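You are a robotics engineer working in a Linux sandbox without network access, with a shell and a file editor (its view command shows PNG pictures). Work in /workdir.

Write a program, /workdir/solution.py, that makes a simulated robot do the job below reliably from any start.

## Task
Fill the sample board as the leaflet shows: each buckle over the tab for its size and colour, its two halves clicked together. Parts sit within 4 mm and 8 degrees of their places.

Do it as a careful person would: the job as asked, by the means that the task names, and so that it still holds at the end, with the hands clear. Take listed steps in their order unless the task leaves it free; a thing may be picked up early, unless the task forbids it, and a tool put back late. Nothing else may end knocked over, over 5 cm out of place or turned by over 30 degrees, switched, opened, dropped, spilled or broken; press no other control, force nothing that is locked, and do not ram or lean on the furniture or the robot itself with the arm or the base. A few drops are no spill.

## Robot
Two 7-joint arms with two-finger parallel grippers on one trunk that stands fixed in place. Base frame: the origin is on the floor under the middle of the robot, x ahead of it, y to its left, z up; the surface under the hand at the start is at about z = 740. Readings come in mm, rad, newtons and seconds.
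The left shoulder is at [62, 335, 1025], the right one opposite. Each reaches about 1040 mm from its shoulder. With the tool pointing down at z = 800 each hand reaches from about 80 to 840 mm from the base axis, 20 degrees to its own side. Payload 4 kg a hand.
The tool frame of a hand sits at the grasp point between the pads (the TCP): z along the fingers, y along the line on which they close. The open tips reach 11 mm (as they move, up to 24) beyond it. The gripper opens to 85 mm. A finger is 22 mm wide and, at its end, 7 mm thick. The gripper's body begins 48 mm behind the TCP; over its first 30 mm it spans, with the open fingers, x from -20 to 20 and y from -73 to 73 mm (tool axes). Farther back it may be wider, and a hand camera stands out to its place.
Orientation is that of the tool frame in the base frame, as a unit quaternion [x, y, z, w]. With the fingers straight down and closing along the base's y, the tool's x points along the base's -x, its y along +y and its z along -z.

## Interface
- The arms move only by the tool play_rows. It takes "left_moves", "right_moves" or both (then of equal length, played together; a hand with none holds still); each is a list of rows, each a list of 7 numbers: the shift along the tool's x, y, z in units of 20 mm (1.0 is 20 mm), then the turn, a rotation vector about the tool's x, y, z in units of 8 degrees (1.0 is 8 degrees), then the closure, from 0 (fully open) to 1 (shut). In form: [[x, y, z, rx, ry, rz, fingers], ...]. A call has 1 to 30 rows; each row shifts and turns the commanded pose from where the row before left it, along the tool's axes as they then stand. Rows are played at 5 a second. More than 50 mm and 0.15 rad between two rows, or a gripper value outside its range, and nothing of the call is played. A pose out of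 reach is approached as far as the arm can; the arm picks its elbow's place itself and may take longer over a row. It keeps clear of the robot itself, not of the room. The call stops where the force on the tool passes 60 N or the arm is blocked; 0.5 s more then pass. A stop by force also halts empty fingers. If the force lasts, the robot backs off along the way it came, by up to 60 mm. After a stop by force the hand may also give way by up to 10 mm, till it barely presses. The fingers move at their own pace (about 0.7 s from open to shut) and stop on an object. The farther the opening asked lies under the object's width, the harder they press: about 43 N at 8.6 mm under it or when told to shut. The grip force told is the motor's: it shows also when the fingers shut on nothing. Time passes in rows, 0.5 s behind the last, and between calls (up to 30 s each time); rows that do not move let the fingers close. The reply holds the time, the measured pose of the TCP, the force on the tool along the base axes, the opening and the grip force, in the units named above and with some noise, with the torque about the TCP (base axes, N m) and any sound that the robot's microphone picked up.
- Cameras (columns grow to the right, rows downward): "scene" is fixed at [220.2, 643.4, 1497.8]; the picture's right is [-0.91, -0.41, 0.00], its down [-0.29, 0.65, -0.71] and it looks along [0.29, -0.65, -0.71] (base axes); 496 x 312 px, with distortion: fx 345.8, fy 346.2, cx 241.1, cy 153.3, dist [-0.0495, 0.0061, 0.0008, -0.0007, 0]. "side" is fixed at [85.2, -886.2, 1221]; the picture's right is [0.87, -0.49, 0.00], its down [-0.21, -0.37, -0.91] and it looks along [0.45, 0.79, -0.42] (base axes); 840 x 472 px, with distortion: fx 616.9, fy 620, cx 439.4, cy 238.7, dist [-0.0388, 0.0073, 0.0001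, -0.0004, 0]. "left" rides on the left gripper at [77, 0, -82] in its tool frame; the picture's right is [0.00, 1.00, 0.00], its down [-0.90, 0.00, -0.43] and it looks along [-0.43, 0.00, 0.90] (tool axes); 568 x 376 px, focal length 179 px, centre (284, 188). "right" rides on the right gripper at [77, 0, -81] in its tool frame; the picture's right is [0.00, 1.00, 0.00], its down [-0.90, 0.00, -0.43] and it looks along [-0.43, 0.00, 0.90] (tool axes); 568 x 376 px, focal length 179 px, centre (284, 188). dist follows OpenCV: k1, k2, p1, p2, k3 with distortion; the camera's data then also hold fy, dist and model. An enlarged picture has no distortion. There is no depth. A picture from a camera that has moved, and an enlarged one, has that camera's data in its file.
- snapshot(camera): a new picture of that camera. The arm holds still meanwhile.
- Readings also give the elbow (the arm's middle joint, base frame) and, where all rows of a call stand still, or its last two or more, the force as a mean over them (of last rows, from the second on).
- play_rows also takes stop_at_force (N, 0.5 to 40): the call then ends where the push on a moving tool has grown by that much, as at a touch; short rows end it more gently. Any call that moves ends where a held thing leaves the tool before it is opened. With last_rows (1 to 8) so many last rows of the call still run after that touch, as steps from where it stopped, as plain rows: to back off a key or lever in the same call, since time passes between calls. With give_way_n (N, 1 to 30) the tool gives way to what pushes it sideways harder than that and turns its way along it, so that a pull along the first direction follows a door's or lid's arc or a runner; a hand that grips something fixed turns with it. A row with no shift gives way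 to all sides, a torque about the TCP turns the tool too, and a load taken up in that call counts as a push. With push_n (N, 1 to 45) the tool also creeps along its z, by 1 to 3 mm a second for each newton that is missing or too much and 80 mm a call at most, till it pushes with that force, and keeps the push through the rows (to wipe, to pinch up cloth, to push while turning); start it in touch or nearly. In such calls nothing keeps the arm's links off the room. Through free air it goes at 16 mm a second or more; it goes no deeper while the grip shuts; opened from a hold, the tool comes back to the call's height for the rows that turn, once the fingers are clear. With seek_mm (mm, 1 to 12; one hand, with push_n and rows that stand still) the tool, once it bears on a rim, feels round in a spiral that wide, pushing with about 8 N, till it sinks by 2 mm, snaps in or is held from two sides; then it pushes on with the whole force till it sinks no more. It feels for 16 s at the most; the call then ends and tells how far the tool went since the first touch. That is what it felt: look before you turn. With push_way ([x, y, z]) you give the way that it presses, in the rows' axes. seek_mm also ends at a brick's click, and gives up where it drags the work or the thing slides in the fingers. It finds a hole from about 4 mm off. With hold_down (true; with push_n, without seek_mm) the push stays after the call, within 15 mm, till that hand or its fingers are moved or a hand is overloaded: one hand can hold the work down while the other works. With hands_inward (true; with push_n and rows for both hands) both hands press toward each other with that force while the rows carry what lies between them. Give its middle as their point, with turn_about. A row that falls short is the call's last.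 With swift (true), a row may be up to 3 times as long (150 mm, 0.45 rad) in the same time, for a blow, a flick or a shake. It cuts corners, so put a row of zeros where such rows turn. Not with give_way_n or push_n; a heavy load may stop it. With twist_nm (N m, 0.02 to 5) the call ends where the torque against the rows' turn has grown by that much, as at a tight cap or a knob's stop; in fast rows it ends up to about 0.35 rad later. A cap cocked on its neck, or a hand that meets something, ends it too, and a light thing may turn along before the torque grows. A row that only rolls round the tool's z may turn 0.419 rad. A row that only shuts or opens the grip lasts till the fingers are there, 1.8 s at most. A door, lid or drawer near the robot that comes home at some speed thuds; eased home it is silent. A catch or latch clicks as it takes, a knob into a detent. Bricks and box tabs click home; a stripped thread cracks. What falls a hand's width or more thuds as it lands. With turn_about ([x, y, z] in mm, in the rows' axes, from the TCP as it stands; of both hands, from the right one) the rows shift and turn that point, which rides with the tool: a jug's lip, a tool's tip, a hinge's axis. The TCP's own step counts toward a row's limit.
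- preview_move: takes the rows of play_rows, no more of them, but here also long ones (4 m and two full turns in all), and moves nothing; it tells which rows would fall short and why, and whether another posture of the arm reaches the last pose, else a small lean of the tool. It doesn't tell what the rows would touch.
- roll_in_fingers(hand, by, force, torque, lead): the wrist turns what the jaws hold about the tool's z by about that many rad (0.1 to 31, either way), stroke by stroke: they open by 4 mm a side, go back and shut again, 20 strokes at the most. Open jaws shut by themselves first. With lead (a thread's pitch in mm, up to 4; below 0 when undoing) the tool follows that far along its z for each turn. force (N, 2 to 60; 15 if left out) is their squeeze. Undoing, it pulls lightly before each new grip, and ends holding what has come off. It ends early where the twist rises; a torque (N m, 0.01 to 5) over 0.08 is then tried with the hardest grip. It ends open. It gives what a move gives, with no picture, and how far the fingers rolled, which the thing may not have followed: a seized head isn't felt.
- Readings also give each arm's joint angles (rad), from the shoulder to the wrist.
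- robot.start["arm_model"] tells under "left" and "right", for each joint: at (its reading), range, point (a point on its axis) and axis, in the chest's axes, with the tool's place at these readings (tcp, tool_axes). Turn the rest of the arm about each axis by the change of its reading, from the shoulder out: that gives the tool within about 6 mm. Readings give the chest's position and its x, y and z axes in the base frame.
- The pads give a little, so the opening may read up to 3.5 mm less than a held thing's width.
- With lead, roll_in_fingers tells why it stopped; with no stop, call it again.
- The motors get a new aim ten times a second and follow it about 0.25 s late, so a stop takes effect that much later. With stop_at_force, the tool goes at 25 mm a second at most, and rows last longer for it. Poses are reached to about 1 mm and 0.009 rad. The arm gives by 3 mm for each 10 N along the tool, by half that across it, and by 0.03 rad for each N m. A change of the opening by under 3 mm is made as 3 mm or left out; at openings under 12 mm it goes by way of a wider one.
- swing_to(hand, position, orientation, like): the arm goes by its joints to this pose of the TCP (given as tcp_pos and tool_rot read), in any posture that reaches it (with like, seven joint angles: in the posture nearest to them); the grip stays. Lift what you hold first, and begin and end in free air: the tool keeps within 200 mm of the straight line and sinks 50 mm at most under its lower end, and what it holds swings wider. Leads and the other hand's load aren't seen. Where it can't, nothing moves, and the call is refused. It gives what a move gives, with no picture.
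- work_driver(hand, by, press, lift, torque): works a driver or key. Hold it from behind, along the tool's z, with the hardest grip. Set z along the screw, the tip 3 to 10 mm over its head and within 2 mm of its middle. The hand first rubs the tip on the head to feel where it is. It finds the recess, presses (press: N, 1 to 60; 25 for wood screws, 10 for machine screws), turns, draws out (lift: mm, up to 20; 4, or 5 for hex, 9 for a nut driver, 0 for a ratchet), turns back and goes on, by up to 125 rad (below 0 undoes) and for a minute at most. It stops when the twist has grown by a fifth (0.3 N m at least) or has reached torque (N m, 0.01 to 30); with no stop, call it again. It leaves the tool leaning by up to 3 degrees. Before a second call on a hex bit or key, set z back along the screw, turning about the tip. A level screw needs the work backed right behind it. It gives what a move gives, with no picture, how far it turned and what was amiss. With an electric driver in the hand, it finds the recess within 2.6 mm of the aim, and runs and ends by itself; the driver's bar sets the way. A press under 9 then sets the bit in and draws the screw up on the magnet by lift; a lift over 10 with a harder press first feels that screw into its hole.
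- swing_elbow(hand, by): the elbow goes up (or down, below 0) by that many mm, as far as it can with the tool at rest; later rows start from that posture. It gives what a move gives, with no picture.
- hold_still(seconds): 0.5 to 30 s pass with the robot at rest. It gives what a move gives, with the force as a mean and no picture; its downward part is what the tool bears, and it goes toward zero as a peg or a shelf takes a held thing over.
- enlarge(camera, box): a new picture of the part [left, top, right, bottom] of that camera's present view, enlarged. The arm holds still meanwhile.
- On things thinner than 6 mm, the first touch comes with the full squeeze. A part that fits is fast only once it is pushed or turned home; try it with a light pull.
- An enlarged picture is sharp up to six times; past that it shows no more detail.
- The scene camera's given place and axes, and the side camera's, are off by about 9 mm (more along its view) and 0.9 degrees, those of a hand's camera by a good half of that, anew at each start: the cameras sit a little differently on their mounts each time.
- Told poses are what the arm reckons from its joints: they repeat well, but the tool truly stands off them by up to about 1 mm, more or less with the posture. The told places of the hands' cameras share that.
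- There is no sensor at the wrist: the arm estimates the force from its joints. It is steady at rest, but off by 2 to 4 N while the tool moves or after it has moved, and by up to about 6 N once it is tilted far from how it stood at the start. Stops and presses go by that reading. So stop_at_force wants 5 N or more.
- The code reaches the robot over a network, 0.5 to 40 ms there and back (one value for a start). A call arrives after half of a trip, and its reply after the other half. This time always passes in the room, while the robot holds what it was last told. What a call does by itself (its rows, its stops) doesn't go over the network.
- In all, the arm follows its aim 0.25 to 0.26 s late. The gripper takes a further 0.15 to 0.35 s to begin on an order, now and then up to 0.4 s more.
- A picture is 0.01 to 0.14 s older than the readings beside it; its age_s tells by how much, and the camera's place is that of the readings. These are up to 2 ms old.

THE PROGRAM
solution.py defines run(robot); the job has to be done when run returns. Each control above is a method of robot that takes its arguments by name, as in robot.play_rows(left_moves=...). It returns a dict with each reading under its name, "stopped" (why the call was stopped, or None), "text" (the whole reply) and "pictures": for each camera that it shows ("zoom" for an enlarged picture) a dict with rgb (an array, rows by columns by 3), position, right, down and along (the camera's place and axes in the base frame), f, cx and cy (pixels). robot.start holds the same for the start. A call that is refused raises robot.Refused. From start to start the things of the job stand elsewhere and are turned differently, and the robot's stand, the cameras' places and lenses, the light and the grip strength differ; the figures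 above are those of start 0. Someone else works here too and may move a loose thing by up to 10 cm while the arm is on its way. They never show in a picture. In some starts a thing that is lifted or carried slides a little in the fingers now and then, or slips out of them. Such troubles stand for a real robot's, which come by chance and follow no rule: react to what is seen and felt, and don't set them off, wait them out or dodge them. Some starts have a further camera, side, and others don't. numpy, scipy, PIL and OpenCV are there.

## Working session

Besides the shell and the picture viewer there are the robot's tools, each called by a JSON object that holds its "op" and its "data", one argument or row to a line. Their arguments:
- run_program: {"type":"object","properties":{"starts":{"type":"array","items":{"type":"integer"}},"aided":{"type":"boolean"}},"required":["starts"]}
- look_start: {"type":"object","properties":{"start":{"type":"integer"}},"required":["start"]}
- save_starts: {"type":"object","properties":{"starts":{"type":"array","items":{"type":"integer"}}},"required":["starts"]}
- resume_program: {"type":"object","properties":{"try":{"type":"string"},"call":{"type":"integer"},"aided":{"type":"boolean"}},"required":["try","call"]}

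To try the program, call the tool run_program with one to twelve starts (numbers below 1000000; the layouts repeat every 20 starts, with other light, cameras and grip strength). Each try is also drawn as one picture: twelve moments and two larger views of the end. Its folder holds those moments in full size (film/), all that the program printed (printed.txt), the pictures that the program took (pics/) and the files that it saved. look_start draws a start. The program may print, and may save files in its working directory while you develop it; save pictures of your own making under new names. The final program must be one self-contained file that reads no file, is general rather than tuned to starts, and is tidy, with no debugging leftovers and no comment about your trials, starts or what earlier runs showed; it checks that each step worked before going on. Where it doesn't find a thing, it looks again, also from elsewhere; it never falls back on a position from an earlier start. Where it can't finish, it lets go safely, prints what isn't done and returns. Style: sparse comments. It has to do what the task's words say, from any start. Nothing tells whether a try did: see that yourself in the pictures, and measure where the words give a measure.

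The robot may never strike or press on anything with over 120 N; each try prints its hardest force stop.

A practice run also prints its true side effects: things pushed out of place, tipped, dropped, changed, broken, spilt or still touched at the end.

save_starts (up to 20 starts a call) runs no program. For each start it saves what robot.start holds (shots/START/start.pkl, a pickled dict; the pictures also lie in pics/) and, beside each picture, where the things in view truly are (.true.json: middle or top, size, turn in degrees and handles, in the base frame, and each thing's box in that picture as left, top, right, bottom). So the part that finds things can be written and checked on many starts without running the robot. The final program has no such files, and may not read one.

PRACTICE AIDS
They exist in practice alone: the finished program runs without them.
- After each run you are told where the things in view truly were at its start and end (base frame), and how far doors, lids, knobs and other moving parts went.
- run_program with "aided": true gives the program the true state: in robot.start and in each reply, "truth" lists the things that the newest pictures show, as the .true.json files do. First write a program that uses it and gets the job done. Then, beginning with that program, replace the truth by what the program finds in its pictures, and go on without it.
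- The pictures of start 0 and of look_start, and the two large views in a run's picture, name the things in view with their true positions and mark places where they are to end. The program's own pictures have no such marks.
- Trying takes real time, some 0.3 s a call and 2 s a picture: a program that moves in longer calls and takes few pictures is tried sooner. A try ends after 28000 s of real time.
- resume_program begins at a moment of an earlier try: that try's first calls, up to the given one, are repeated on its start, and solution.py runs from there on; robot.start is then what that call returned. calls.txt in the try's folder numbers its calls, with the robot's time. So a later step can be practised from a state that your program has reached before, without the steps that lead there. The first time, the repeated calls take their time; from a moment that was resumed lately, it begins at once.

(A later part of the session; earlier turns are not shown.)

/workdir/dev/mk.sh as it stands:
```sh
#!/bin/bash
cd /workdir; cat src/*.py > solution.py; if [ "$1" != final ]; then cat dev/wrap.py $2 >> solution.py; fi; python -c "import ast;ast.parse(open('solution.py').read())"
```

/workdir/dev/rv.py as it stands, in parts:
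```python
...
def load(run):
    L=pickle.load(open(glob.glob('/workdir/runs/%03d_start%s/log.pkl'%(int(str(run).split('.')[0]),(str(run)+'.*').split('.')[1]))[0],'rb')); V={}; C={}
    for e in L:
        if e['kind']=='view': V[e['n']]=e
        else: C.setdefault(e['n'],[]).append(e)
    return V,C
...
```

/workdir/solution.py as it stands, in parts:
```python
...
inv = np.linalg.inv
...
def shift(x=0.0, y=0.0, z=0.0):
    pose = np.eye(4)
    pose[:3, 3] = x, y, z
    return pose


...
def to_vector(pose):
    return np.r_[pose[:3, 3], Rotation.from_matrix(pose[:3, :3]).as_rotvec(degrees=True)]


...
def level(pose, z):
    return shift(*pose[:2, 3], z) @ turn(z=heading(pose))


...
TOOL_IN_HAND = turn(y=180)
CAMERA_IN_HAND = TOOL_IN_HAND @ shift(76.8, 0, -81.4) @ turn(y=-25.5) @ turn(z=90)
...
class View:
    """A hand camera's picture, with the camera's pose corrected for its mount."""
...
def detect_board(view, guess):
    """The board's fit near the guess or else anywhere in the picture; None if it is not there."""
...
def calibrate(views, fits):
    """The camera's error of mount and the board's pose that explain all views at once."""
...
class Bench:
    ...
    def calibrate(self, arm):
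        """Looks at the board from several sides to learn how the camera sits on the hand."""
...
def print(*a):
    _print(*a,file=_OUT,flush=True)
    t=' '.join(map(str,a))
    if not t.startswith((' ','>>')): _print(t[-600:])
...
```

```bash
cd /workdir && sed -e 's/| time_s.*//' -e 's/the force on the tool changed.*/FORCE/' -e 's/elbow \[[^]]*\]//' runs/020_start212/trace.txt | cut -c1-220 | sed -n '/call 40\|call 41/,$p' | head -150
```

```text
      call 41 l 562.6 333.9 817.1 -0.6 -8.1 -5.9 J [-0.674, 1.025, -1.183, 1.756, 1.166, 1.044, 2.334] F [-0.1, 0.6, 1.7]  | None 
      call 42 l 712.7 37.5 815.4 -0.3 -8.3 -0.2 J [0.171, 1.276, -1.052, 0.757, 1.096, 1.353, 2.311] F [-0.6, 1.2, 1.1]  | None 
    #18 fit_board 615.5 119.9 748.9 -0.0 0.0 -0.0 | d -0.1 -0.0 0.3 -0.0 0.0 -0.0 | s 1.00 n 209
    #19 fit_part teal 674.3 36.8 789.6 0.1 -0.1 0.1 | d -0.1 -0.0 0.0 0.1 -0.0 -0.1 | s 0.99 n 140
    l centre_on -3.6 -0.0 -21.7 0.5 8.3 0.3
      call 45 l 711.4 37.0 786.0 -0.3 -8.3 -0.2 J [0.166, 1.307, -1.033, 0.789, 1.105, 1.302, 2.292] F [-0.9, 0.1, 0.4]  | None 
      call 46 l 711.5 37.2 786.2 -0.3 -8.3 -0.2 J [0.166, 1.307, -1.033, 0.789, 1.105, 1.302, 2.292] F [-1.2, 0.3, 0.6]  | None 
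      call 47 l 711.6 37.2 786.3 -0.6 -8.1 -0.7 J [0.164, 1.309, -1.035, 0.785, 1.101, 1.304, 2.304] F [-3.8, 0.8, 1.5]  | None 
      call 48 l 711.8 37.0 786.4 -0.3 -8.4 -0.2 J [0.166, 1.306, -1.031, 0.792, 1.105, 1.299, 2.29] F [-3.4, 0.8, 1.5]  | None 
    l align off -0.0 -0.1 0.6 0.1 -0.1 0.1
      call 49 l 714.1 37.2 786.6 -0.5 -8.6 -0.1 J [0.168, 1.306, -1.026, 0.787, 1.103, 1.295, 2.29] F [0.7, 0.9, -0.6]  | stopped in row 4 (left hand): FORCE
    l feel True off 4.6 -0.0 16.8 0.0 -0.3 0.2 F [0.7, 0.9, -0.6]
      call 50 l 713.1 36.8 796.6 -0.5 -8.6 -0.1 J [0.169, 1.292, -1.03, 0.784, 1.094, 1.311, 2.293] F [0.7, 0.2, -1.3]  | None 
      call 51 l 712.5 37.3 815.5 -0.5 -8.0 -0.5 J [0.175, 1.272, -1.037, 0.75, 1.073, 1.351, 2.327] F [-0.2, 1.4, 0.0]  | None 
    #20 fit_board 615.5 120.1 748.9 -0.0 -0.0 0.0 | d 0.0 0.2 0.2 -0.0 -0.0 0.0 | s 1.00 n 209
    #21 fit_part teal 673.9 36.9 789.7 -0.0 0.2 -0.2 | d 0.0 0.0 0.0 0.0 0.0 0.0 | s 1.00 n 141
    l centre_on -3.6 -0.0 -21.7 0.5 8.3 0.3
      call 54 l 711.8 37.7 786.5 -0.8 -8.4 0.0 J [0.162, 1.3, -1.016, 0.796, 1.084, 1.286, 2.292] F [-0.1, -1.5, 3.2]  | None 
      call 55 l 711.7 37.9 786.4 -0.1 -8.3 -0.6 J [0.171, 1.3, -1.011, 0.787, 1.087, 1.297, 2.302] F [-0.7, -0.7, 3.8]  | None 
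      call 56 l 710.8 36.7 784.9 -0.5 -8.5 -0.2 J [0.168, 1.3, -1.011, 0.799, 1.087, 1.286, 2.288] F [-3.1, 1.5, 2.8]  | None 
      call 57 l 711.1 36.6 785.1 -0.5 -8.1 -0.2 J [0.171, 1.302, -1.012, 0.787, 1.084, 1.293, 2.297] F [-3.2, 0.7, 2.0]  | None 
    l align off -1.0 -0.7 -0.7 0.0 0.2 0.1
      call 58 l 711.1 36.8 784.9 -0.3 -8.0 -0.3 J [0.173, 1.304, -1.009, 0.78, 1.079, 1.299, 2.302] F [-2.7, 0.9, 2.5]  | stopped in row 4 (left hand): FORCE
    l feel True off 1.4 -0.7 15.4 0.1 0.3 -0.1 F [-2.7, 0.9, 2.5]
      call 59 l 712.7 37.2 794.8 -0.6 -8.3 -0.2 J [0.168, 1.29, -1.012, 0.782, 1.073, 1.3, 2.306] F [0.5, -0.2, 0.3]  | None 
      call 60 l 712.2 37.6 816.4 -0.6 -8.4 -0.2 J [0.171, 1.262, -1.016, 0.77, 1.056, 1.332, 2.318] F [0.3, 0.8, 0.4]  | None 
    #22 fit_board 615.6 120.2 748.9 -0.0 0.0 0.1 | d 0.1 0.0 0.3 -0.0 0.0 0.0 | s 1.00 n 209
    #23 fit_part teal 673.9 37.0 790.3 -0.2 -0.1 0.0 | d 0.0 0.0 0.0 -0.0 0.0 -0.0 | s 1.00 n 141
    l centre_on -3.6 -0.0 -21.7 0.5 8.3 0.3
      call 63 l 713.6 37.1 786.3 -0.3 -8.6 -0.3 J [0.175, 1.295, -0.991, 0.787, 1.07, 1.283, 2.302] F [-0.1, 2.4, 2.9]  | None 
      call 64 l 713.7 37.2 786.4 -0.6 -8.3 -0.3 J [0.173, 1.299, -0.995, 0.78, 1.065, 1.286, 2.309] F [0.2, 2.0, 3.3]  | None 
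      call 65 l 713.6 37.3 786.4 -0.7 -8.3 -0.3 J [0.169, 1.297, -0.995, 0.784, 1.065, 1.283, 2.309] F [0.3, 0.9, 4.3]  | None 
      call 66 l 713.5 37.3 786.3 -0.5 -8.4 -0.1 J [0.175, 1.297, -0.991, 0.784, 1.066, 1.285, 2.302] F [-0.2, 0.5, 5.3]  | None 
    l align off -0.1 -0.2 0.5 0.0 -0.1 0.1
      call 67 l 713.3 37.5 786.3 -0.3 -8.4 -0.1 J [0.176, 1.297, -0.986, 0.778, 1.061, 1.288, 2.304] F [-0.1, 1.5, 2.3]  | stopped in row 5 (left hand): FORCE
    l feel True off 2.1 -0.1 16.8 0.1 -0.1 0.1 F [-0.1, 1.5, 2.3]
      call 68 l 713.5 38.2 795.8 -0.3 -8.4 -0.1 J [0.176, 1.283, -0.988, 0.775, 1.054, 1.3, 2.311] F [0.2, 1.4, 0.7]  | None 
      call 69 l 711.8 37.5 816.3 -0.3 -8.4 -0.1 J [0.18, 1.255, -0.991, 0.764, 1.037, 1.33, 2.32] F [1.6, 0.8, 0.6]  | None 
    #24 fit_board 615.8 120.1 748.9 0.0 0.0 0.0 | d 0.2 -0.0 0.2 0.0 0.0 -0.0 | s 1.00 n 214
    #25 fit_part teal 673.8 36.9 790.5 0.1 -0.1 0.2 | d 0.0 -0.0 0.0 -0.1 0.0 -0.0 | s 1.00 n 141
    l centre_on -3.6 -0.0 -21.7 0.4 8.3 0.3
      call 72 l 711.0 37.0 784.9 -0.2 -8.3 -0.6 J [0.176, 1.29, -0.972, 0.792, 1.047, 1.278, 2.307] F [-0.4, 0.4, 0.2]  | None 
      call 73 l 710.8 37.2 786.2 -0.2 -8.3 -0.1 J [0.176, 1.288, -0.97, 0.792, 1.045, 1.279, 2.3] F [0.1, 0.3, -0.4]  | None 
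      call 74 l 710.6 37.8 785.7 -1.0 -8.3 -0.1 J [0.164, 1.286, -0.976, 0.808, 1.044, 1.265, 2.297] F [-0.1, 0.8, 0.2]  | None 
      call 75 l 710.8 37.4 786.0 -0.2 -8.3 -0.1 J [0.176, 1.288, -0.969, 0.794, 1.045, 1.278, 2.299] F [0.0, 0.9, 0.3]  | None 
    l align off 0.0 0.0 0.2 0.2 0.1 0.1
      call 76 l 710.4 37.3 774.6 -0.3 -8.3 -0.6 J [0.175, 1.3, -0.96, 0.805, 1.047, 1.255, 2.3] F [-0.1, 1.5, 1.1]  | stopped in row 11 (left hand): FORCE
    l feel True off 0.4 -0.1 5.3 0.0 0.1 -0.3 F [-0.1, 1.5, 1.1]
      call 77 l 710.9 36.6 784.5 -0.2 -8.3 -0.6 J [0.178, 1.288, -0.962, 0.794, 1.04, 1.271, 2.307] F [-0.4, 1.5, 0.2]  | None 
>> into_lay_by wide teal body t=124 call 77
      call 78 l 654.7 38.0 814.8 -0.2 -8.3 -0.6 J [0.119, 1.155, -0.967, 1.075, 1.019, 1.218, 2.147] F [0.9, -0.4, 0.0]  | None 
    #26 fit_board 615.1 120.4 749.1 0.0 0.0 -0.1 | d -0.8 0.2 0.4 0.0 0.0 -0.1 | s 1.00 n 208
    #27 fit_part teal 616.5 37.8 789.4 0.1 -0.0 -0.3 | d -0.0 0.0 0.1 -0.0 0.0 -0.1 | s 0.99 n 141
    l centre_on -3.6 -0.0 -21.7 0.4 8.3 0.3
      call 81 l 654.7 37.4 816.8 -0.5 -8.5 -0.2 J [0.117, 1.15, -0.967, 1.08, 1.019, 1.213, 2.136] F [0.1, -1.1, -0.5]  | None 
      call 82 l 654.6 37.4 816.8 -0.5 -8.5 -0.2 J [0.117, 1.15, -0.967, 1.082, 1.019, 1.213, 2.136] F [0.1, -1.1, -0.4]  | None 
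      call 83 l 653.8 37.6 815.2 -0.3 -7.9 -0.6 J [0.119, 1.155, -0.969, 1.072, 1.014, 1.223, 2.152] F [-0.2, 0.3, -0.9]  | None 
      call 84 l 654.2 37.0 816.3 -0.7 -8.3 -0.7 J [0.113, 1.152, -0.97, 1.08, 1.016, 1.213, 2.147] F [-0.1, 0.3, -1.3]  | None 
    l align off -0.1 -0.4 0.3 -0.3 0.1 -0.2
      call 85 l 655.3 37.0 774.8 -0.3 -8.6 -0.7 J [0.119, 1.208, -0.948, 1.105, 1.066, 1.152, 2.11] F [-1.9, -1.6, 1.1]  | stopped in row 20 (left hand): FORCE
    l feel True off 1.8 -0.4 5.0 0.0 -0.3 -0.2 F [-1.9, -1.6, 1.1]
      call 86 l 655.3 37.0 774.8 -0.3 -8.6 -0.7 J [0.119, 1.208, -0.948, 1.105, 1.066, 1.152, 2.11] F [-1.8, -1.7, 0.6]  | None 
    l grip 62 -> 62.3 N 0.0 z 774.8 F [-1.8, -1.7, 0.6]
      call 87 l 656.0 36.4 816.7 -0.3 -8.6 -0.7 J [0.12, 1.154, -0.969, 1.073, 1.023, 1.218, 2.147] F [-0.2, 0.4, -1.0]  | None 
>> bring wide teal body t=138 call 87
    plan left (41, True, 46, 8) tilt 8 seat
      call 88 l 650.5 37.9 816.5 -0.0 -8.1 -0.2 J [0.12, 1.148, -0.965, 1.087, 1.018, 1.222, 2.129] F [-0.7, -0.2, -0.1]  | None 
    #28 fit_part teal 616.9 37.2 748.5 -0.0 0.1 -0.4 | d 4.0 -0.1 -0.1 -0.0 0.1 -0.3 | s 0.91 n 172
      call 90 l 655.3 36.7 790.0 -0.1 -7.9 -0.2 J [0.127, 1.189, -0.946, 1.075, 1.03, 1.189, 2.133] F [0.1, 0.2, 0.8]  | None 
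      call 91 l 654.1 37.6 790.3 -0.1 -7.9 -0.2 J [0.124, 1.187, -0.946, 1.08, 1.03, 1.187, 2.129] F [0.5, 0.2, -0.1]  | None 
      call 92 l 655.0 36.7 790.2 -0.1 -7.9 -0.7 J [0.126, 1.189, -0.946, 1.077, 1.03, 1.187, 2.142] F [0.2, 0.6, -0.4]  | None 
    l align off 0.1 -0.2 -0.1 -0.1 0.0 -0.2
      call 93 l 655.0 36.0 774.1 -0.1 -7.9 -0.7 J [0.129, 1.208, -0.932, 1.084, 1.04, 1.161, 2.131] F [-0.2, 1.2, -0.3]  | None 
    l feel False off 0.1 -0.9 -0.2 -0.1 0.0 -0.2 F [-0.2, 1.2, -0.3]
      call 94 l 655.1 35.9 774.3 -0.1 -7.9 -0.2 J [0.131, 1.208, -0.93, 1.082, 1.038, 1.162, 2.122] F [0.1, 1.3, 0.3]  | None 
    l grip 36 -> 46.0 N 22.5 z 774.3 F [0.1, 1.3, 0.3]
    #29 fit_part teal 616.6 35.2 748.7 -0.4 -0.2 0.6 | d -3.2 -1.9 3.9 -0.3 -0.2 1.0 | s 0.96 n 135
    l centre_on -3.4 -0.1 -21.6 -0.2 7.7 0.8
      call 96 l 654.6 36.4 820.1 -0.1 -7.9 -0.2 J [0.126, 1.154, -0.972, 1.054, 1.012, 1.241, 2.15] F [-0.4, 0.5, -0.8]  | None 
      call 97 l 710.9 37.3 814.4 0.5 -7.8 -1.3 J [0.197, 1.253, -0.953, 0.744, 1.002, 1.335, 2.356] F [-0.5, 0.2, -0.1]  | None 
    #30 fit_board 615.1 120.4 748.9 -0.0 -0.0 -0.2 | d 0.0 0.0 0.3 -0.0 -0.0 -0.1 | s 1.00 n 217
    #31 fit_part teal 672.8 37.4 788.8 0.2 -0.1 -0.5 | d -0.1 0.1 0.1 0.0 0.0 0.0 | s 0.99 n 138
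    l centre_on -3.5 -0.0 -21.5 -0.2 7.8 0.8
      call 100 l 711.6 36.8 786.2 0.3 -7.8 -0.8 J [0.197, 1.286, -0.934, 0.761, 1.009, 1.29, 2.334] F [-2.3, -0.8, 1.5]  | None 
      call 101 l 711.6 36.5 786.2 -0.0 -7.5 -0.7 J [0.195, 1.29, -0.937, 0.754, 1.004, 1.293, 2.34] F [-2.1, -2.3, 3.8]  | None 
      call 102 l 711.4 38.1 786.5 0.1 -8.3 -1.1 J [0.185, 1.279, -0.935, 0.784, 1.012, 1.272, 2.332] F [-2.4, -2.0, 4.3]  | None 
      call 103 l 711.9 38.0 786.4 0.1 -7.5 -1.0 J [0.194, 1.288, -0.937, 0.754, 1.005, 1.293, 2.349] F [-2.7, 0.3, 6.0]  | None 
    l align off 0.6 0.9 0.6 -0.1 0.3 -0.1
      call 104 l 711.6 37.7 786.5 0.2 -7.5 -1.0 J [0.194, 1.286, -0.934, 0.757, 1.002, 1.29, 2.346] F [-0.8, -0.3, 3.0]  | stopped in row 4 (left hand): FORCE
    l feel True off 2.5 0.7 17.1 0.0 0.3 -0.1 F [-0.8, -0.3, 3.0]
      call 105 l 711.3 36.5 796.0 0.1 -7.5 -1.0 J [0.197, 1.276, -0.935, 0.749, 0.995, 1.307, 2.353] F [-1.5, -1.0, -0.2]  | None 
      call 106 l 710.9 36.8 815.3 0.2 -8.1 -1.0 J [0.195, 1.244, -0.935, 0.757, 0.988, 1.319, 2.349] F [0.0, 0.3, -0.9]  | None 
    #32 fit_board 614.8 120.5 749.0 0.0 -0.0 -0.1 | d -0.3 0.1 0.4 0.0 -0.0 0.0 | s 1.00 n 215
    #33 fit_part teal 672.6 36.8 789.4 -0.0 -0.5 -0.3 | d 0.0 0.0 0.0 0.0 -0.0 -0.0 | s 0.99 n 139
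    l centre_on -3.5 -0.0 -21.5 -0.2 7.8 0.8
      call 109 l 711.0 37.7 786.1 -0.0 -7.5 -1.0 J [0.192, 1.283, -0.923, 0.764, 0.99, 1.281, 2.346] F [-1.1, 0.4, 0.7]  | None 
      call 110 l 710.8 37.3 786.0 0.5 -7.7 -1.0 J [0.197, 1.281, -0.918, 0.764, 0.993, 1.283, 2.342] F [-1.6, 1.0, 1.8]  | None 
      call 111 l 710.6 37.1 785.8 -0.0 -7.9 -0.8 J [0.194, 1.279, -0.918, 0.775, 0.991, 1.274, 2.334] F [-1.8, 0.6, 1.7]  | None 
```

```bash
cd /workdir && grep -h "CAL" runs/01[3568]*/trace.txt | head -60; grep -h "feel" runs/018*/trace.txt | awk '{print $3}' | sort | uniq -c; grep -h "feel True" runs/018*/trace.txt | head -40
```

```text
  CAL mount 1.8 0.4 4.0 0.3 0.4 -1.0 board 466.2 120.3 750.8 0.0 0.0 0.3 scatter 0.24 6
  CAL mount -5.2 -2.1 -1.6 0.5 0.8 -0.4 board 465.3 120.2 749.8 0.0 0.0 0.2 scatter 0.17 6
  CAL mount 2.3 -0.8 -4.0 -0.2 -0.8 0.1 board 414.8 -29.3 750.3 0.0 0.0 -0.6 scatter 0.26 6
  CAL mount -3.1 -4.0 1.6 -0.2 0.3 0.2 board 414.4 -29.7 749.9 0.0 0.0 0.3 scatter 0.16 6
  CAL mount -9.5 -0.9 1.2 -0.4 -0.2 0.2 board 464.7 18.8 750.1 0.0 0.0 -0.2 scatter 0.22 6
  CAL mount 1.0 -1.6 1.5 0.1 -0.3 0.0 board 465.2 19.4 749.7 0.0 0.0 -0.0 scatter 0.16 6
  CAL mount 0.0 1.0 0.7 0.6 -0.3 0.2 board 415.2 69.0 750.6 0.0 0.0 -0.3 scatter 0.19 6
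  CAL mount 2.5 3.1 -0.5 0.4 0.2 0.1 board 415.0 68.9 748.5 0.0 0.0 -0.3 scatter 0.18 6
  CAL mount 1.4 -7.7 9.5 -0.0 0.2 0.5 board 616.4 120.9 750.5 0.0 0.0 -0.0 scatter 0.20 6
  CAL mount 2.8 0.5 1.0 0.4 0.2 0.6 board 616.1 120.6 750.1 0.0 0.0 -0.1 scatter 0.17 6
  CAL mount -2.2 1.2 -0.3 0.2 0.2 0.2 board 414.3 20.4 750.1 0.0 0.0 -0.1 scatter 0.16 6
  CAL mount -5.0 3.2 -0.2 -0.1 0.3 -0.3 board 414.6 19.7 749.9 0.0 0.0 -0.0 scatter 0.22 6
  CAL mount -0.7 6.3 -12.9 0.0 0.3 0.2 board 565.8 -29.3 749.5 0.0 0.0 0.0 scatter 0.18 6
  CAL mount 2.2 0.3 3.0 -0.5 0.1 -0.3 board 565.6 -29.0 749.9 0.0 0.0 0.0 scatter 0.17 6
  CAL mount -0.8 2.3 14.6 0.1 -0.1 -0.4 board 415.7 -81.0 750.0 0.0 0.0 -0.0 scatter 0.16 6
  CAL mount -1.4 -3.0 2.1 0.3 0.2 -0.6 board 415.6 -80.1 749.9 0.0 0.0 0.1 scatter 0.22 6
  CAL mount -0.5 0.7 -0.3 0.1 -0.3 -0.4 board 514.4 -29.3 750.5 0.0 0.0 0.2 scatter 0.22 6
  CAL mount 5.2 -1.0 -2.3 -0.0 -0.1 -0.4 board 514.5 -30.4 749.6 0.0 0.0 0.0 scatter 0.15 6
  CAL mount 0.9 -3.0 2.4 0.3 0.2 -0.3 board 465.3 70.6 750.2 0.0 0.0 0.3 scatter 0.16 6
  CAL mount 2.7 -0.7 2.7 -0.7 0.3 -0.1 board 464.7 71.1 749.8 0.0 0.0 0.2 scatter 0.23 6
  CAL mount -3.1 2.9 -5.3 0.3 -0.3 -0.4 board 515.7 19.8 750.4 0.0 0.0 -0.0 scatter 0.18 6
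  CAL mount 0.2 2.5 2.2 0.2 -0.3 -0.3 board 515.4 20.1 749.4 0.0 0.0 0.4 scatter 0.15 6
  CAL mount 0.6 -1.6 -0.8 0.0 0.4 -0.2 board 615.7 19.5 750.2 0.0 0.0 -0.0 scatter 0.21 6
  CAL mount -0.8 4.1 -5.2 0.3 0.6 0.6 board 615.8 20.0 749.4 0.0 0.0 0.0 scatter 0.16 6
  CAL mount -3.8 1.6 1.4 0.6 0.3 0.4 board 415.2 -30.8 750.5 0.0 0.0 -0.3 scatter 0.18 6
  CAL mount -0.3 -2.4 -4.5 -0.2 -0.1 0.1 board 416.2 -30.1 749.2 0.0 0.0 -0.1 scatter 0.18 6
  CAL mount -2.9 -0.8 -5.4 -0.2 -0.0 -0.3 board 514.6 71.0 750.7 0.0 0.0 0.2 scatter 0.22 6
  CAL mount 2.9 -2.4 5.4 0.4 0.4 0.2 board 515.1 69.7 749.7 0.0 0.0 0.0 scatter 0.19 6
  CAL mount 5.7 2.1 -0.0 -0.2 0.1 -0.8 board 466.0 -80.2 750.4 0.0 0.0 0.2 scatter 0.16 6
  CAL mount -1.3 1.4 0.1 -0.6 -0.1 0.2 board 465.7 -80.2 749.7 0.0 0.0 0.3 scatter 0.18 6
  CAL mount -5.3 1.3 3.5 0.4 0.0 0.2 board 515.6 70.9 750.2 0.0 0.0 -0.1 scatter 0.20 6
  CAL mount -2.7 -1.2 1.7 0.4 0.3 0.1 board 514.9 71.0 749.6 0.0 0.0 0.4 scatter 0.17 6
  CAL mount -4.5 -6.1 9.5 -0.1 -0.1 0.4 board 565.3 121.1 750.0 0.0 0.0 0.0 scatter 0.17 6
  CAL mount -2.9 -0.3 -3.7 -0.4 -0.1 -0.3 board 564.8 120.7 749.7 0.0 0.0 0.0 scatter 0.18 6
  CAL mount 0.8 -3.1 -4.4 0.7 -0.2 0.2 board 514.2 70.9 750.0 0.0 0.0 -0.1 scatter 0.17 6
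  CAL mount 3.7 1.1 -5.0 0.3 -0.3 -0.1 board 515.2 69.7 749.7 0.0 0.0 -0.4 scatter 0.27 6
  CAL mount -2.8 2.0 -4.4 0.4 -0.3 0.2 board 566.5 121.3 750.0 0.0 0.0 0.1 scatter 0.17 6
  CAL mount -11.7 1.1 -2.7 -0.2 0.2 0.1 board 564.8 121.0 750.1 0.0 0.0 0.2 scatter 0.23 6
  CAL mount 0.8 -1.5 -1.2 0.3 -0.2 0.3 board 414.1 69.7 750.7 0.0 0.0 0.1 scatter 0.20 6
  CAL mount 0.1 2.9 6.1 -0.2 0.3 0.1 board 414.5 69.2 749.8 0.0 0.0 0.1 scatter 0.15 6
  CAL mount -2.5 1.7 0.3 0.3 0.4 -0.1 board 564.9 120.6 750.0 0.0 0.0 0.1 scatter 0.19 6
  CAL mount 0.8 -1.7 6.6 0.1 0.1 -0.4 board 565.5 120.0 750.7 0.0 0.0 0.0 scatter 0.31 5
  CAL mount 1.8 0.5 4.1 0.3 0.4 -1.1 board 466.2 120.3 750.7 0.0 0.0 0.3 scatter 0.24 6
  CAL mount -5.2 -2.2 -1.6 0.5 0.8 -0.4 board 465.4 120.2 749.7 0.0 0.0 0.2 scatter 0.19 6
  CAL mount -9.3 -0.9 1.5 -0.4 -0.2 0.2 board 464.8 18.8 749.9 0.0 0.0 -0.2 scatter 0.23 6
  CAL mount 0.9 -1.8 1.8 0.1 -0.3 -0.0 board 465.2 19.6 749.5 0.0 0.0 0.0 scatter 0.16 6
  CAL mount 0.4 -1.7 -0.5 -0.0 0.4 -0.3 board 615.6 19.4 749.9 0.0 0.0 0.1 scatter 0.17 6
  CAL mount -1.2 4.2 -5.2 0.3 0.7 0.4 board 615.9 20.0 749.4 0.0 0.0 0.2 scatter 0.15 6
  CAL mount 1.2 1.8 1.2 -0.2 0.4 -0.7 board 414.6 71.2 748.7 0.0 0.0 0.6 scatter 0.26 6
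  CAL mount -1.0 0.2 -11.2 -0.2 -0.0 -0.1 board 414.6 69.6 749.4 0.0 0.0 0.0 scatter 0.16 6
    249 False
     20 True
    l feel True off -0.1 0.5 2.4 -0.0 0.0 0.1 F [0.1, -1.8, 2.0]
    l feel True off 0.9 0.6 12.9 0.2 0.2 -0.1 F [0.9, 0.5, 2.0]
    l feel True off -0.1 -0.4 2.3 -0.0 -0.0 0.2 F [-1.5, -1.4, 1.1]
    r feel True off 0.4 -0.2 2.0 -0.4 -0.3 -0.0 F [-1.6, -0.5, 1.6]
    l feel True off 0.3 1.1 1.7 -0.2 0.3 -0.2 F [1.5, 1.4, -0.7]
    l feel True off -0.5 1.9 7.7 -0.3 -0.1 0.4 F [-1.4, -2.1, 1.2]
    l feel True off -0.2 3.4 8.4 -0.4 0.0 -0.0 F [-1.9, -3.4, -0.4]
    l feel True off 0.2 3.0 8.5 -0.1 0.3 0.2 F [-0.7, 1.2, 1.4]
    l feel True off 0.9 0.6 7.2 -0.1 -0.1 0.1 F [0.5, -0.3, 2.1]
    l feel True off 1.0 0.3 14.3 0.3 -0.0 -0.0 F [1.5, -0.9, 2.5]
    l feel True off -0.1 -0.1 11.2 -0.0 0.1 -0.0 F [1.0, -0.7, 1.7]
    l feel True off -1.0 -0.1 2.5 0.1 -0.0 -0.2 F [1.5, -2.3, 2.3]
    l feel True off 0.3 0.8 2.3 0.0 0.2 -0.0 F [1.0, -0.5, 1.6]
    r feel True off 0.1 -1.5 1.9 -0.1 -0.2 0.0 F [0.5, -1.0, 1.2]
    r feel True off -0.2 0.1 5.2 0.1 0.0 -0.1 F [-0.4, 0.9, 3.8]
    r feel True off 0.2 0.1 2.7 -0.0 -0.1 -0.0 F [-1.1, -0.6, 1.8]
    l feel True off -0.5 -0.0 3.6 -0.5 -0.0 -0.0 F [1.2, -1.3, 1.3]
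    l feel True off 0.4 -0.2 4.5 -0.0 0.5 0.4 F [0.7, 0.5, 0.9]
    l feel True off -0.1 0.2 2.1 -0.0 0.1 -0.1 F [-1.6, 0.0, 1.4]
    r feel True off -0.6 0.1 1.5 -0.5 0.1 0.2 F [-2.1, -1.2, 1.2]
```

```bash
cd /workdir && dev/mk.sh final && cat > dev/chk_cam.py <<'EOF'
import sys,pickle,glob,json,numpy as np
sys.path.insert(0,'/workdir')
from solution import *
np.set_printoptions(precision=2,suppress=True,linewidth=200)
def pose(p,q):
    T=shift(*p); T[:3,:3]=Rotation.from_quat(q).as_matrix(); return T@TOOL_IN_HAND
def told(pic):
    T=np.eye(4); T[:3,:3]=Rotation.from_matrix(np.column_stack([pic['right'],pic['down'],pic['along']])).as_matrix(); T[:3,3]=pic['position']; return T
rows=[]
for f in sorted(glob.glob('shots/*/start.pkl'),key=lambda f:int(f.split('/')[1])):
    s=pickle.load(open(f,'rb'))
    for side in('left','right'):
        d=to_vector(inv(pose(s[side+'_tcp_pos'],s[side+'_tool_rot'])@CAMERA_IN_HAND)@told(s['pictures'][side]))
        rows.append(d)
        if np.abs(d[:3]).max()>1: print(f,side,d,s['pictures'][side]['f'])
rows=np.array(rows); print(len(rows),rows.mean(0),rows.std(0),abs(rows).max(0))
for f in sorted(glob.glob('runs/0[12]*/log.pkl')):
    L=pickle.load(open(f,'rb'))
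    out={}
    for e in L:
        if e['kind']=='view' and 'tcp' in e: out.setdefault(e['side'],[]).append(np.r_[to_vector(inv(e['tcp']@CAMERA_IN_HAND)@told(e['pic'])),to_vector(e['mount'])[2]])
    for k,v in out.items():
        v=np.array(v)
        if abs(np.median(v,0)[:3]).max()>0.7: print(f,k,np.median(v,0),v.std(0)[:6],abs(v-np.median(v,0)).max(0)[:3])
EOF
python dev/chk_cam.py
```

```text
shots/7/start.pkl right [ 0.   -1.09 -0.74  0.   -0.01 -0.05] 179.0
shots/8/start.pkl right [ 0.51  1.16  0.5   0.05 -0.   -0.06] 179.0
shots/10/start.pkl right [ 1.06 -0.13  0.05 -0.18 -0.11 -0.03] 179.0
shots/13/start.pkl right [ 1.1   0.3  -0.47  0.14  0.04 -0.02] 179.0
shots/14/start.pkl right [-0.2  -1.05 -0.67  0.03 -0.11  0.05] 179.0
shots/19/start.pkl right [ 0.56 -1.04 -0.83 -0.08 -0.07  0.07] 179.0
shots/25/start.pkl right [ 1.15 -0.14 -0.4   0.09 -0.    0.04] 179.0
shots/27/start.pkl right [ 1.1  -0.41 -0.53  0.05  0.07  0.05] 179.0
shots/28/start.pkl right [-0.03 -0.57  3.05  0.03 -0.05 -0.01] 179.0
shots/31/start.pkl right [ 1.3   0.53 -0.19 -0.    0.01 -0.1 ] 179.0
shots/32/start.pkl right [ 1.35  0.36 -0.27  0.04 -0.12  0.04] 179.0
shots/33/start.pkl right [ 1.1   0.4  -0.37 -0.02  0.14  0.09] 179.0
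shots/34/start.pkl right [-0.1  -1.18 -0.78  0.01  0.1   0.09] 179.0
shots/37/start.pkl right [ 1.06  0.48 -0.16  0.13 -0.03  0.02] 179.0
shots/39/start.pkl left [-0.   -1.04 -0.   -0.03  0.12 -0.06] 179.0
shots/40/start.pkl right [ 1.16 -0.1  -0.11 -0.01 -0.09  0.04] 179.0
shots/41/start.pkl right [-1.2  -0.23 -0.6  -0.11  0.02 -0.05] 179.0
shots/43/start.pkl right [ 1.18  0.25 -0.38  0.09 -0.15 -0.05] 179.0
shots/46/start.pkl right [ 1.2   0.34 -0.56  0.04 -0.04 -0.09] 179.0
shots/47/start.pkl right [ 1.1   0.13 -0.05 -0.05 -0.09  0.14] 179.0
shots/49/start.pkl left [ 0.5   0.43  1.65 -0.01  0.05  0.06] 179.0
shots/49/start.pkl right [ 0.1   1.12  0.2  -0.01 -0.01  0.06] 179.0
shots/51/start.pkl right [-1.15  0.3  -0.03  0.07 -0.14  0.03] 179.0
shots/53/start.pkl right [-0.64 -1.05 -1.05  0.03  0.13 -0.01] 179.0
120 [ 0.18 -0.18 -0.02  0.01  0.   -0.  ] [0.62 0.57 0.5  0.07 0.07 0.07] [1.35 1.18 3.05 0.18 0.15 0.18]
runs/010_start1/log.pkl right [0.21 0.75 0.29 0.05 0.06 0.04 0.  ] [0.18 0.25 0.16 0.05 0.04 0.04] [0.3  0.37 0.32]
runs/010_start12/log.pkl right [-0.33 -0.85 -0.72  0.05  0.01 -0.04  1.79] [0.38 0.61 0.34 0.04 0.04 0.04] [0.99 2.08 0.82]
runs/010_start3/log.pkl right [ 1.    0.17 -0.2   0.06  0.07  0.01 -6.97] [0.29 0.33 0.19 0.04 0.05 0.04] [1.66 1.41 0.72]
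runs/011_start1/log.pkl right [ 0.28  0.73  0.14  0.04 -0.    0.04  0.  ] [0.27 0.28 0.21 0.05 0.04 0.03] [0.49 0.69 0.55]
runs/012_start0/log.pkl right [-0.31  0.85  0.07 -0.02  0.02 -0.13  0.06] [0.51 0.31 0.18 0.05 0.05 0.05] [1.44 1.57 0.44]
runs/012_start1/log.pkl right [0.29 0.72 0.18 0.03 0.02 0.02 6.46] [0.28 0.36 0.24 0.05 0.04 0.05] [0.88 1.52 0.69]
runs/012_start13/log.pkl right [ 1.05  0.12 -0.2   0.05  0.03 -0.05  9.4 ] [0.44 0.46 0.27 0.05 0.05 0.05] [1.69 1.46 0.76]
runs/012_start3/log.pkl right [ 1.05  0.18 -0.2   0.04  0.03 -0.   -6.94] [0.4  0.49 0.27 0.05 0.06 0.05] [1.72 1.44 0.73]
runs/012_start5/log.pkl right [-0.22 -0.86 -0.59 -0.04 -0.1   0.01 -1.55] [0.28 0.43 0.24 0.05 0.06 0.06] [0.82 1.65 0.89]
runs/013_start104/log.pkl right [-0.4   0.93  0.16  0.    0.06 -0.05  3.99] [0.49 0.36 0.2  0.04 0.04 0.05] [1.56 1.97 0.65]
runs/013_start107/log.pkl right [-0.84  0.17 -0.15  0.02 -0.07  0.01  1.17] [0.43 0.3  0.2  0.06 0.05 0.05] [1.5  0.86 0.58]
runs/013_start108/log.pkl right [-0.99  0.49 -0.05  0.01 -0.02  0.05  0.65] [0.61 0.28 0.17 0.04 0.03 0.04] [1.89 0.8  0.46]
runs/014_start9/log.pkl right [-0.39 -0.97 -0.8  -0.1   0.05  0.01 -5.29] [0.23 0.36 0.26 0.05 0.04 0.05] [0.86 1.97 1.24]
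runs/015_start6/log.pkl right [-0.79 -0.07 -0.2  -0.01 -0.01  0.01  1.37] [0.34 0.34 0.22 0.05 0.04 0.05] [1.59 1.1  0.72]
runs/015_start9/log.pkl right [-0.36 -0.97 -0.77 -0.1   0.04  0.02 -5.38] [0.41 0.46 0.27 0.06 0.06 0.05] [1.77 2.   1.02]
runs/016_start0/log.pkl right [-0.36  0.72  0.11 -0.04  0.02 -0.11 -0.04] [0.58 0.26 0.18 0.04 0.06 0.05] [1.74 1.58 0.51]
runs/016_start10/log.pkl right [ 1.02  0.07 -0.23 -0.14 -0.04 -0.01  3.47] [0.44 0.42 0.25 0.06 0.08 0.06] [2.05 1.29 0.7 ]
runs/016_start13/log.pkl right [ 1.03  0.18 -0.2   0.07  0.05 -0.05  9.51] [0.35 0.36 0.23 0.05 0.05 0.05] [1.96 1.29 0.72]
runs/016_start19/log.pkl right [ 0.55 -0.89 -0.73 -0.07 -0.08  0.04 -4.4 ] [0.56 0.27 0.19 0.05 0.06 0.05] [2.   1.57 0.69]
runs/016_start19/log.pkl left [-0.06 -0.83  0.05 -0.06 -0.08  0.02 -5.04] [0.34 0.27 0.2  0.07 0.04 0.05] [0.98 1.06 0.67]
runs/016_start21/log.pkl right [ 0.73  0.92  0.16  0.    0.12  0.01 -4.41] [0.22 0.35 0.21 0.05 0.05 0.04] [0.95 2.29 1.06]
runs/016_start5/log.pkl right [-0.21 -0.82 -0.62 -0.03 -0.1   0.   -1.24] [0.31 0.43 0.23 0.05 0.06 0.05] [0.96 1.93 0.69]
runs/018_start1/log.pkl right [0.19 0.72 0.2  0.03 0.02 0.01 6.6 ] [0.22 0.39 0.25 0.04 0.04 0.05] [0.69 1.6  0.81]
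runs/018_start104/log.pkl right [-0.33  0.99  0.21  0.    0.04 -0.08  4.06] [0.51 0.37 0.19 0.04 0.05 0.05] [1.71 1.91 0.61]
runs/018_start107/log.pkl right [-0.84  0.11 -0.2   0.04 -0.08  0.    1.52] [0.38 0.28 0.18 0.05 0.05 0.04] [1.56 0.82 0.59]
runs/018_start208/log.pkl right [ 0.16 -0.96 -0.7  -0.05 -0.05  0.    1.18] [0.49 0.37 0.26 0.04 0.05 0.05] [1.66 1.73 0.63]
runs/018_start208/log.pkl left [ -0.26  -0.83   0.    -0.03  -0.04  -0.01 -11.21] [0.29 0.22 0.19 0.05 0.04 0.05] [1.   0.9  0.68]
runs/020_start212/log.pkl left [ -0.12   0.22   4.91  -0.08  -0.07  -0.02 -16.82] [0.2  0.31 0.21 0.08 0.06 0.04] [0.52 1.2  0.66]
```

```bash
cd /workdir && cat > dev/chk_cal.py <<'EOF'
import sys,pickle,glob,numpy as np,cv2
sys.path.insert(0,'/workdir')
from solution import *
np.set_printoptions(precision=2,suppress=True,linewidth=200)
res={}
for f in sorted(glob.glob('runs/01[3568]*/log.pkl'))+glob.glob('runs/020*/log.pkl'):
    L=pickle.load(open(f,'rb'))
    V=[e for e in L if e['kind']=='view'][:14]
    tb=None
    for e in V:
        for t in e['truth'] or []:
            if 'sample board' in t.get('name',''): tb=t
    for side in('right','left'):
        E=[e for e in V if e.get('side')==side][1:7]
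        line=[]
        for mode in(0,1,2):
            views=[];fits=[];guess=None
            for e in E:
                pic=dict(e['pic']); pic['rgb']=cv2.imdecode(pic['png'],1)
                if mode:
                    R=Rotation.from_matrix(np.column_stack([pic['right'],pic['down'],pic['along']])).as_matrix()
                    h=e['tcp'].copy()
                    if mode==1: h[:3,:3]=R@CAMERA_IN_HAND[:3,:3].T
                    c=h@CAMERA_IN_HAND; pic['position']=c[:3,3]; pic['right'],pic['down'],pic['along']=c[:3,:3].T
                v=View(pic,np.eye(4),85)
                if guess is None: guess=[x for x in L if x['kind']=='fit_board'][0]['r'][0]; guess=level(guess,guess[2,3])
                s=detect_board(v,guess)
                if s: views.append(v);fits.append(s)
            m,b,sc=calibrate(views,fits)
            line.append('%.2f m %s b %s'%(sc,to_vector(m)[:3],to_vector(b)[:3]))
            res.setdefault((side,mode),[]).append(np.r_[sc,(b[:2,3]-(15,20)+25)%50-25,b[2,3]-750])
        print(f[5:-8],side[0],' | '.join(line))
for k,v in res.items(): v=np.array(v); print(k,v.mean(0),v.std(0))
EOF
python dev/chk_cal.py | tail -32
```

```text
015_start9 r 0.22 m [-2.92 -0.81 -5.38] b [514.55  71.03 750.74] | 0.23 m [-2.63 -0.95 -5.17] b [515.54  71.38 750.24] | 0.20 m [-2.75 -1.11 -5.07] b [515.26  71.09 750.08]
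015_start9 l 0.19 m [ 2.94 -2.38  5.44] b [515.06  69.67 749.66] | 0.19 m [ 2.97 -2.48  5.36] b [515.28  70.16 749.94] | 0.17 m [ 3.3  -2.71  5.14] b [514.75  70.12 750.11]
016_start0 r 0.16 m [ 5.71  2.05 -0.04] b [466.02 -80.22 750.38] | 0.16 m [ 6.3   1.82 -0.08] b [465.13 -79.69 750.03] | 0.19 m [ 6.6   1.82 -0.33] b [465.12 -79.57 750.29]
016_start0 l 0.18 m [-1.29  1.4   0.08] b [465.72 -80.24 749.73] | 0.15 m [-1.02  1.36 -0.11] b [465.05 -80.24 750.11] | 0.18 m [-1.06  1.67 -0.39] b [464.85 -80.   750.43]
016_start10 r 0.20 m [-5.25  1.34  3.47] b [515.62  70.89 750.17] | 0.18 m [-5.15  1.32  3.29] b [515.31  69.78 750.07] | 0.19 m [-4.98  0.7   3.72] b [514.97  69.88 749.51]
016_start10 l 0.17 m [-2.66 -1.18  1.72] b [514.93  71.02 749.56] | 0.18 m [-2.63 -1.16  1.56] b [515.11  70.61 750.  ] | 0.21 m [-2.32 -1.07  1.29] b [514.64  70.92 750.29]
016_start13 r 0.17 m [-4.55 -6.06  9.51] b [565.33 121.12 750.03] | 0.15 m [-4.58 -6.19  9.48] b [565.2  120.07 749.92] | 0.18 m [-4.53 -5.99  9.37] b [565.47 119.98 750.08]
016_start13 l 0.18 m [-2.86 -0.34 -3.69] b [564.85 120.74 749.66] | 0.16 m [-2.43 -0.46 -3.83] b [565.21 120.24 750.1 ] | 0.21 m [-2.17 -0.69 -3.75] b [565.2  120.24 749.96]
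016_start19 r 0.17 m [ 0.84 -3.14 -4.4 ] b [514.22  70.9  749.95] | 0.17 m [ 1.19 -3.36 -4.32] b [515.22  70.48 749.56] | 0.20 m [ 1.03 -3.79 -4.48] b [514.81  70.72 749.62]
016_start19 l 0.26 m [ 3.67  1.11 -5.03] b [515.15  69.68 749.72] | 0.23 m [ 2.84  1.19 -5.41] b [515.64  69.86 750.64] | 0.22 m [ 3.19  1.18 -5.55] b [515.25  70.19 750.76]
016_start21 r 0.17 m [-2.85  2.05 -4.41] b [566.54 121.28 749.98] | 0.18 m [-2.71  1.9  -4.27] b [565.59 120.47 749.53] | 0.20 m [-2.87  2.31 -4.33] b [565.65 120.06 749.6 ]
016_start21 l 0.24 m [-11.75   1.14  -2.68] b [564.82 121.05 750.09] | 0.23 m [-11.93   0.84  -2.39] b [564.62 120.08 750.1 ] | 0.24 m [-11.77   1.03  -2.64] b [564.54 119.7  750.42]
016_start5 r 0.20 m [ 0.83 -1.51 -1.23] b [414.07  69.71 750.65] | 0.21 m [ 0.79 -1.38 -1.32] b [415.04  69.92 750.4 ] | 0.22 m [ 0.56 -1.38 -1.75] b [414.89  70.13 750.85]
016_start5 l 0.15 m [0.12 2.89 6.06] b [414.49  69.21 749.75] | 0.16 m [0.14 2.58 6.4 ] b [414.83  69.56 749.67] | 0.17 m [0.59 2.6  6.36] b [414.63  69.79 749.68]
018_start1 r 0.28 m [-0.02 -3.26  3.43] b [562.99 118.68 750.76] | 0.28 m [-0.02 -3.26  3.43] b [562.31 118.4  750.76] | 0.27 m [-0.02 -3.16  3.32] b [561.75 118.41 750.73]
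018_start1 l 0.19 m [-2.47  1.75  0.32] b [564.86 120.64 750.02] | 0.18 m [-2.68  1.78  0.41] b [564.64 120.12 750.22] | 0.19 m [-2.91  1.81  0.23] b [564.68 120.18 750.46]
018_start104 r 0.24 m [1.77 0.48 4.06] b [466.18 120.27 750.71] | 0.24 m [1.87 0.79 3.91] b [465.21 120.46 750.71] | 0.26 m [1.69 0.82 3.79] b [465.21 120.4  750.83]
018_start104 l 0.19 m [-5.23 -2.16 -1.58] b [465.39 120.22 749.71] | 0.16 m [-5.06 -2.16 -1.39] b [464.68 119.94 749.99] | 0.20 m [-5.42 -2.32 -1.2 ] b [464.77 119.76 749.76]
018_start107 r 0.23 m [-9.29 -0.91  1.51] b [464.85  18.81 749.87] | 0.21 m [-9.46 -0.84  1.29] b [464.86  19.66 749.87] | 0.27 m [-9.49 -0.74  1.67] b [465.04  19.96 749.46]
018_start107 l 0.16 m [ 0.95 -1.77  1.79] b [465.21  19.57 749.49] | 0.16 m [ 0.86 -1.81  1.47] b [464.89  19.97 750.07] | 0.18 m [ 0.94 -1.74  1.36] b [464.94  20.22 750.19]
018_start2 r 0.17 m [ 0.42 -1.74 -0.53] b [615.56  19.41 749.92] | 0.19 m [ 0.53 -1.91 -0.98] b [615.04  20.24 750.  ] | 0.23 m [ 0.7  -1.96 -1.01] b [615.08  20.19 750.12]
018_start2 l 0.15 m [-1.18  4.17 -5.17] b [615.89  19.98 749.42] | 0.16 m [-0.85  4.17 -5.31] b [615.3   20.06 749.7 ] | 0.18 m [-0.67  4.43 -5.53] b [615.27  20.33 749.93]
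018_start208 r 0.26 m [1.24 1.78 1.18] b [414.58  71.19 748.74] | 0.24 m [1.42 1.87 0.83] b [415.66  70.98 748.81] | 0.28 m [1.16 1.89 0.93] b [415.6   71.21 748.7 ]
018_start208 l 0.16 m [ -0.95   0.18 -11.22] b [414.58  69.56 749.4 ] | 0.15 m [ -0.88   0.07 -11.09] b [415.1   69.8  749.61] | 0.19 m [ -0.5   -0.13 -10.81] b [415.04  69.85 749.24]
020_start212 r 0.18 m [ 0.42  1.19 11.91] b [615.99 120.56 749.73] | 0.20 m [ 0.33  1.21 11.47] b [615.08 121.34 749.85] | 0.26 m [ 0.05  1.15 11.5 ] b [614.76 121.52 749.79]
020_start212 l 0.17 m [  1.49   1.53 -16.71] b [615.63 119.87 748.62] | 0.18 m [  1.46   1.44 -12.37] b [614.8  120.21 748.89] | 0.19 m [  1.71   1.45 -12.45] b [614.47 120.32 748.94]
('right', 0) [0.2  0.22 0.12 0.2 ] [0.03 0.82 0.83 0.44]
('right', 1) [ 0.2  -0.    0.15  0.06] [0.03 0.6  0.58 0.41]
('right', 2) [ 0.22 -0.08  0.16  0.07] [0.04 0.69 0.58 0.48]
('left', 0) [ 0.18  0.19  0.07 -0.4 ] [0.03 0.51 0.59 0.38]
('left', 1) [ 0.18  0.04  0.02 -0.11] [0.02 0.34 0.34 0.42]
('left', 2) [ 0.2  -0.07  0.08 -0.04] [0.02 0.33 0.34 0.47]
```

{"op": "save_starts", "data": {
  "starts": [300,301,302,303,304,305,306,307,308,309,310,311,312,313,314,315,316,317,318,319]
}}

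```text
shots/300: start.pkl, pics/000_scene.true.json, pics/000_right.true.json, pics/000_left.true.json, pics/000_side.true.json
shots/301: start.pkl, pics/000_scene.true.json, pics/000_right.true.json, pics/000_left.true.json, pics/000_side.true.json
shots/302: start.pkl, pics/000_scene.true.json, pics/000_right.true.json, pics/000_left.true.json, pics/000_side.true.json
shots/303: start.pkl, pics/000_scene.true.json, pics/000_right.true.json, pics/000_left.true.json, pics/000_side.true.json
shots/304: start.pkl, pics/000_scene.true.json, pics/000_right.true.json, pics/000_left.true.json, pics/000_side.true.json
shots/305: start.pkl, pics/000_scene.true.json, pics/000_right.true.json, pics/000_left.true.json, pics/000_side.true.json
shots/306: start.pkl, pics/000_scene.true.json, pics/000_right.true.json, pics/000_left.true.json, pics/000_side.true.json
shots/307: start.pkl, pics/000_scene.true.json, pics/000_right.true.json, pics/000_left.true.json, pics/000_side.true.json
shots/308: start.pkl, pics/000_scene.true.json, pics/000_right.true.json, pics/000_left.true.json, pics/000_side.true.json
shots/309: start.pkl, pics/000_scene.true.json, pics/000_right.true.json, pics/000_left.true.json, pics/000_side.true.json
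shots/310: start.pkl, pics/000_scene.true.json, pics/000_right.true.json, pics/000_left.true.json, pics/000_side.true.json
shots/311: start.pkl, pics/000_scene.true.json, pics/000_right.true.json, pics/000_left.true.json, pics/000_side.true.json
shots/312: start.pkl, pics/000_scene.true.json, pics/000_right.true.json, pics/000_left.true.json, pics/000_side.true.json
shots/313: start.pkl, pics/000_scene.true.json, pics/000_right.true.json, pics/000_left.true.json, pics/000_side.true.json
shots/314: start.pkl, pics/000_scene.true.json, pics/000_right.true.json, pics/000_left.true.json, pics/000_side.true.json
shots/315: start.pkl, pics/000_scene.true.json, pics/000_right.true.json, pics/000_left.true.json, pics/000_side.true.json
shots/316: start.pkl, pics/000_scene.true.json, pics/000_right.true.json, pics/000_left.true.json, pics/000_side.true.json
shots/317: start.pkl, pics/000_scene.true.json, pics/000_right.true.json, pics/000_left.true.json, pics/000_side.true.json
shots/318: start.pkl, pics/000_scene.true.json, pics/000_right.true.json, pics/000_left.true.json, pics/000_side.true.json
shots/319: start.pkl, pics/000_scene.true.json, pics/000_right.true.json, pics/000_left.true.json, pics/000_side.true.json
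```

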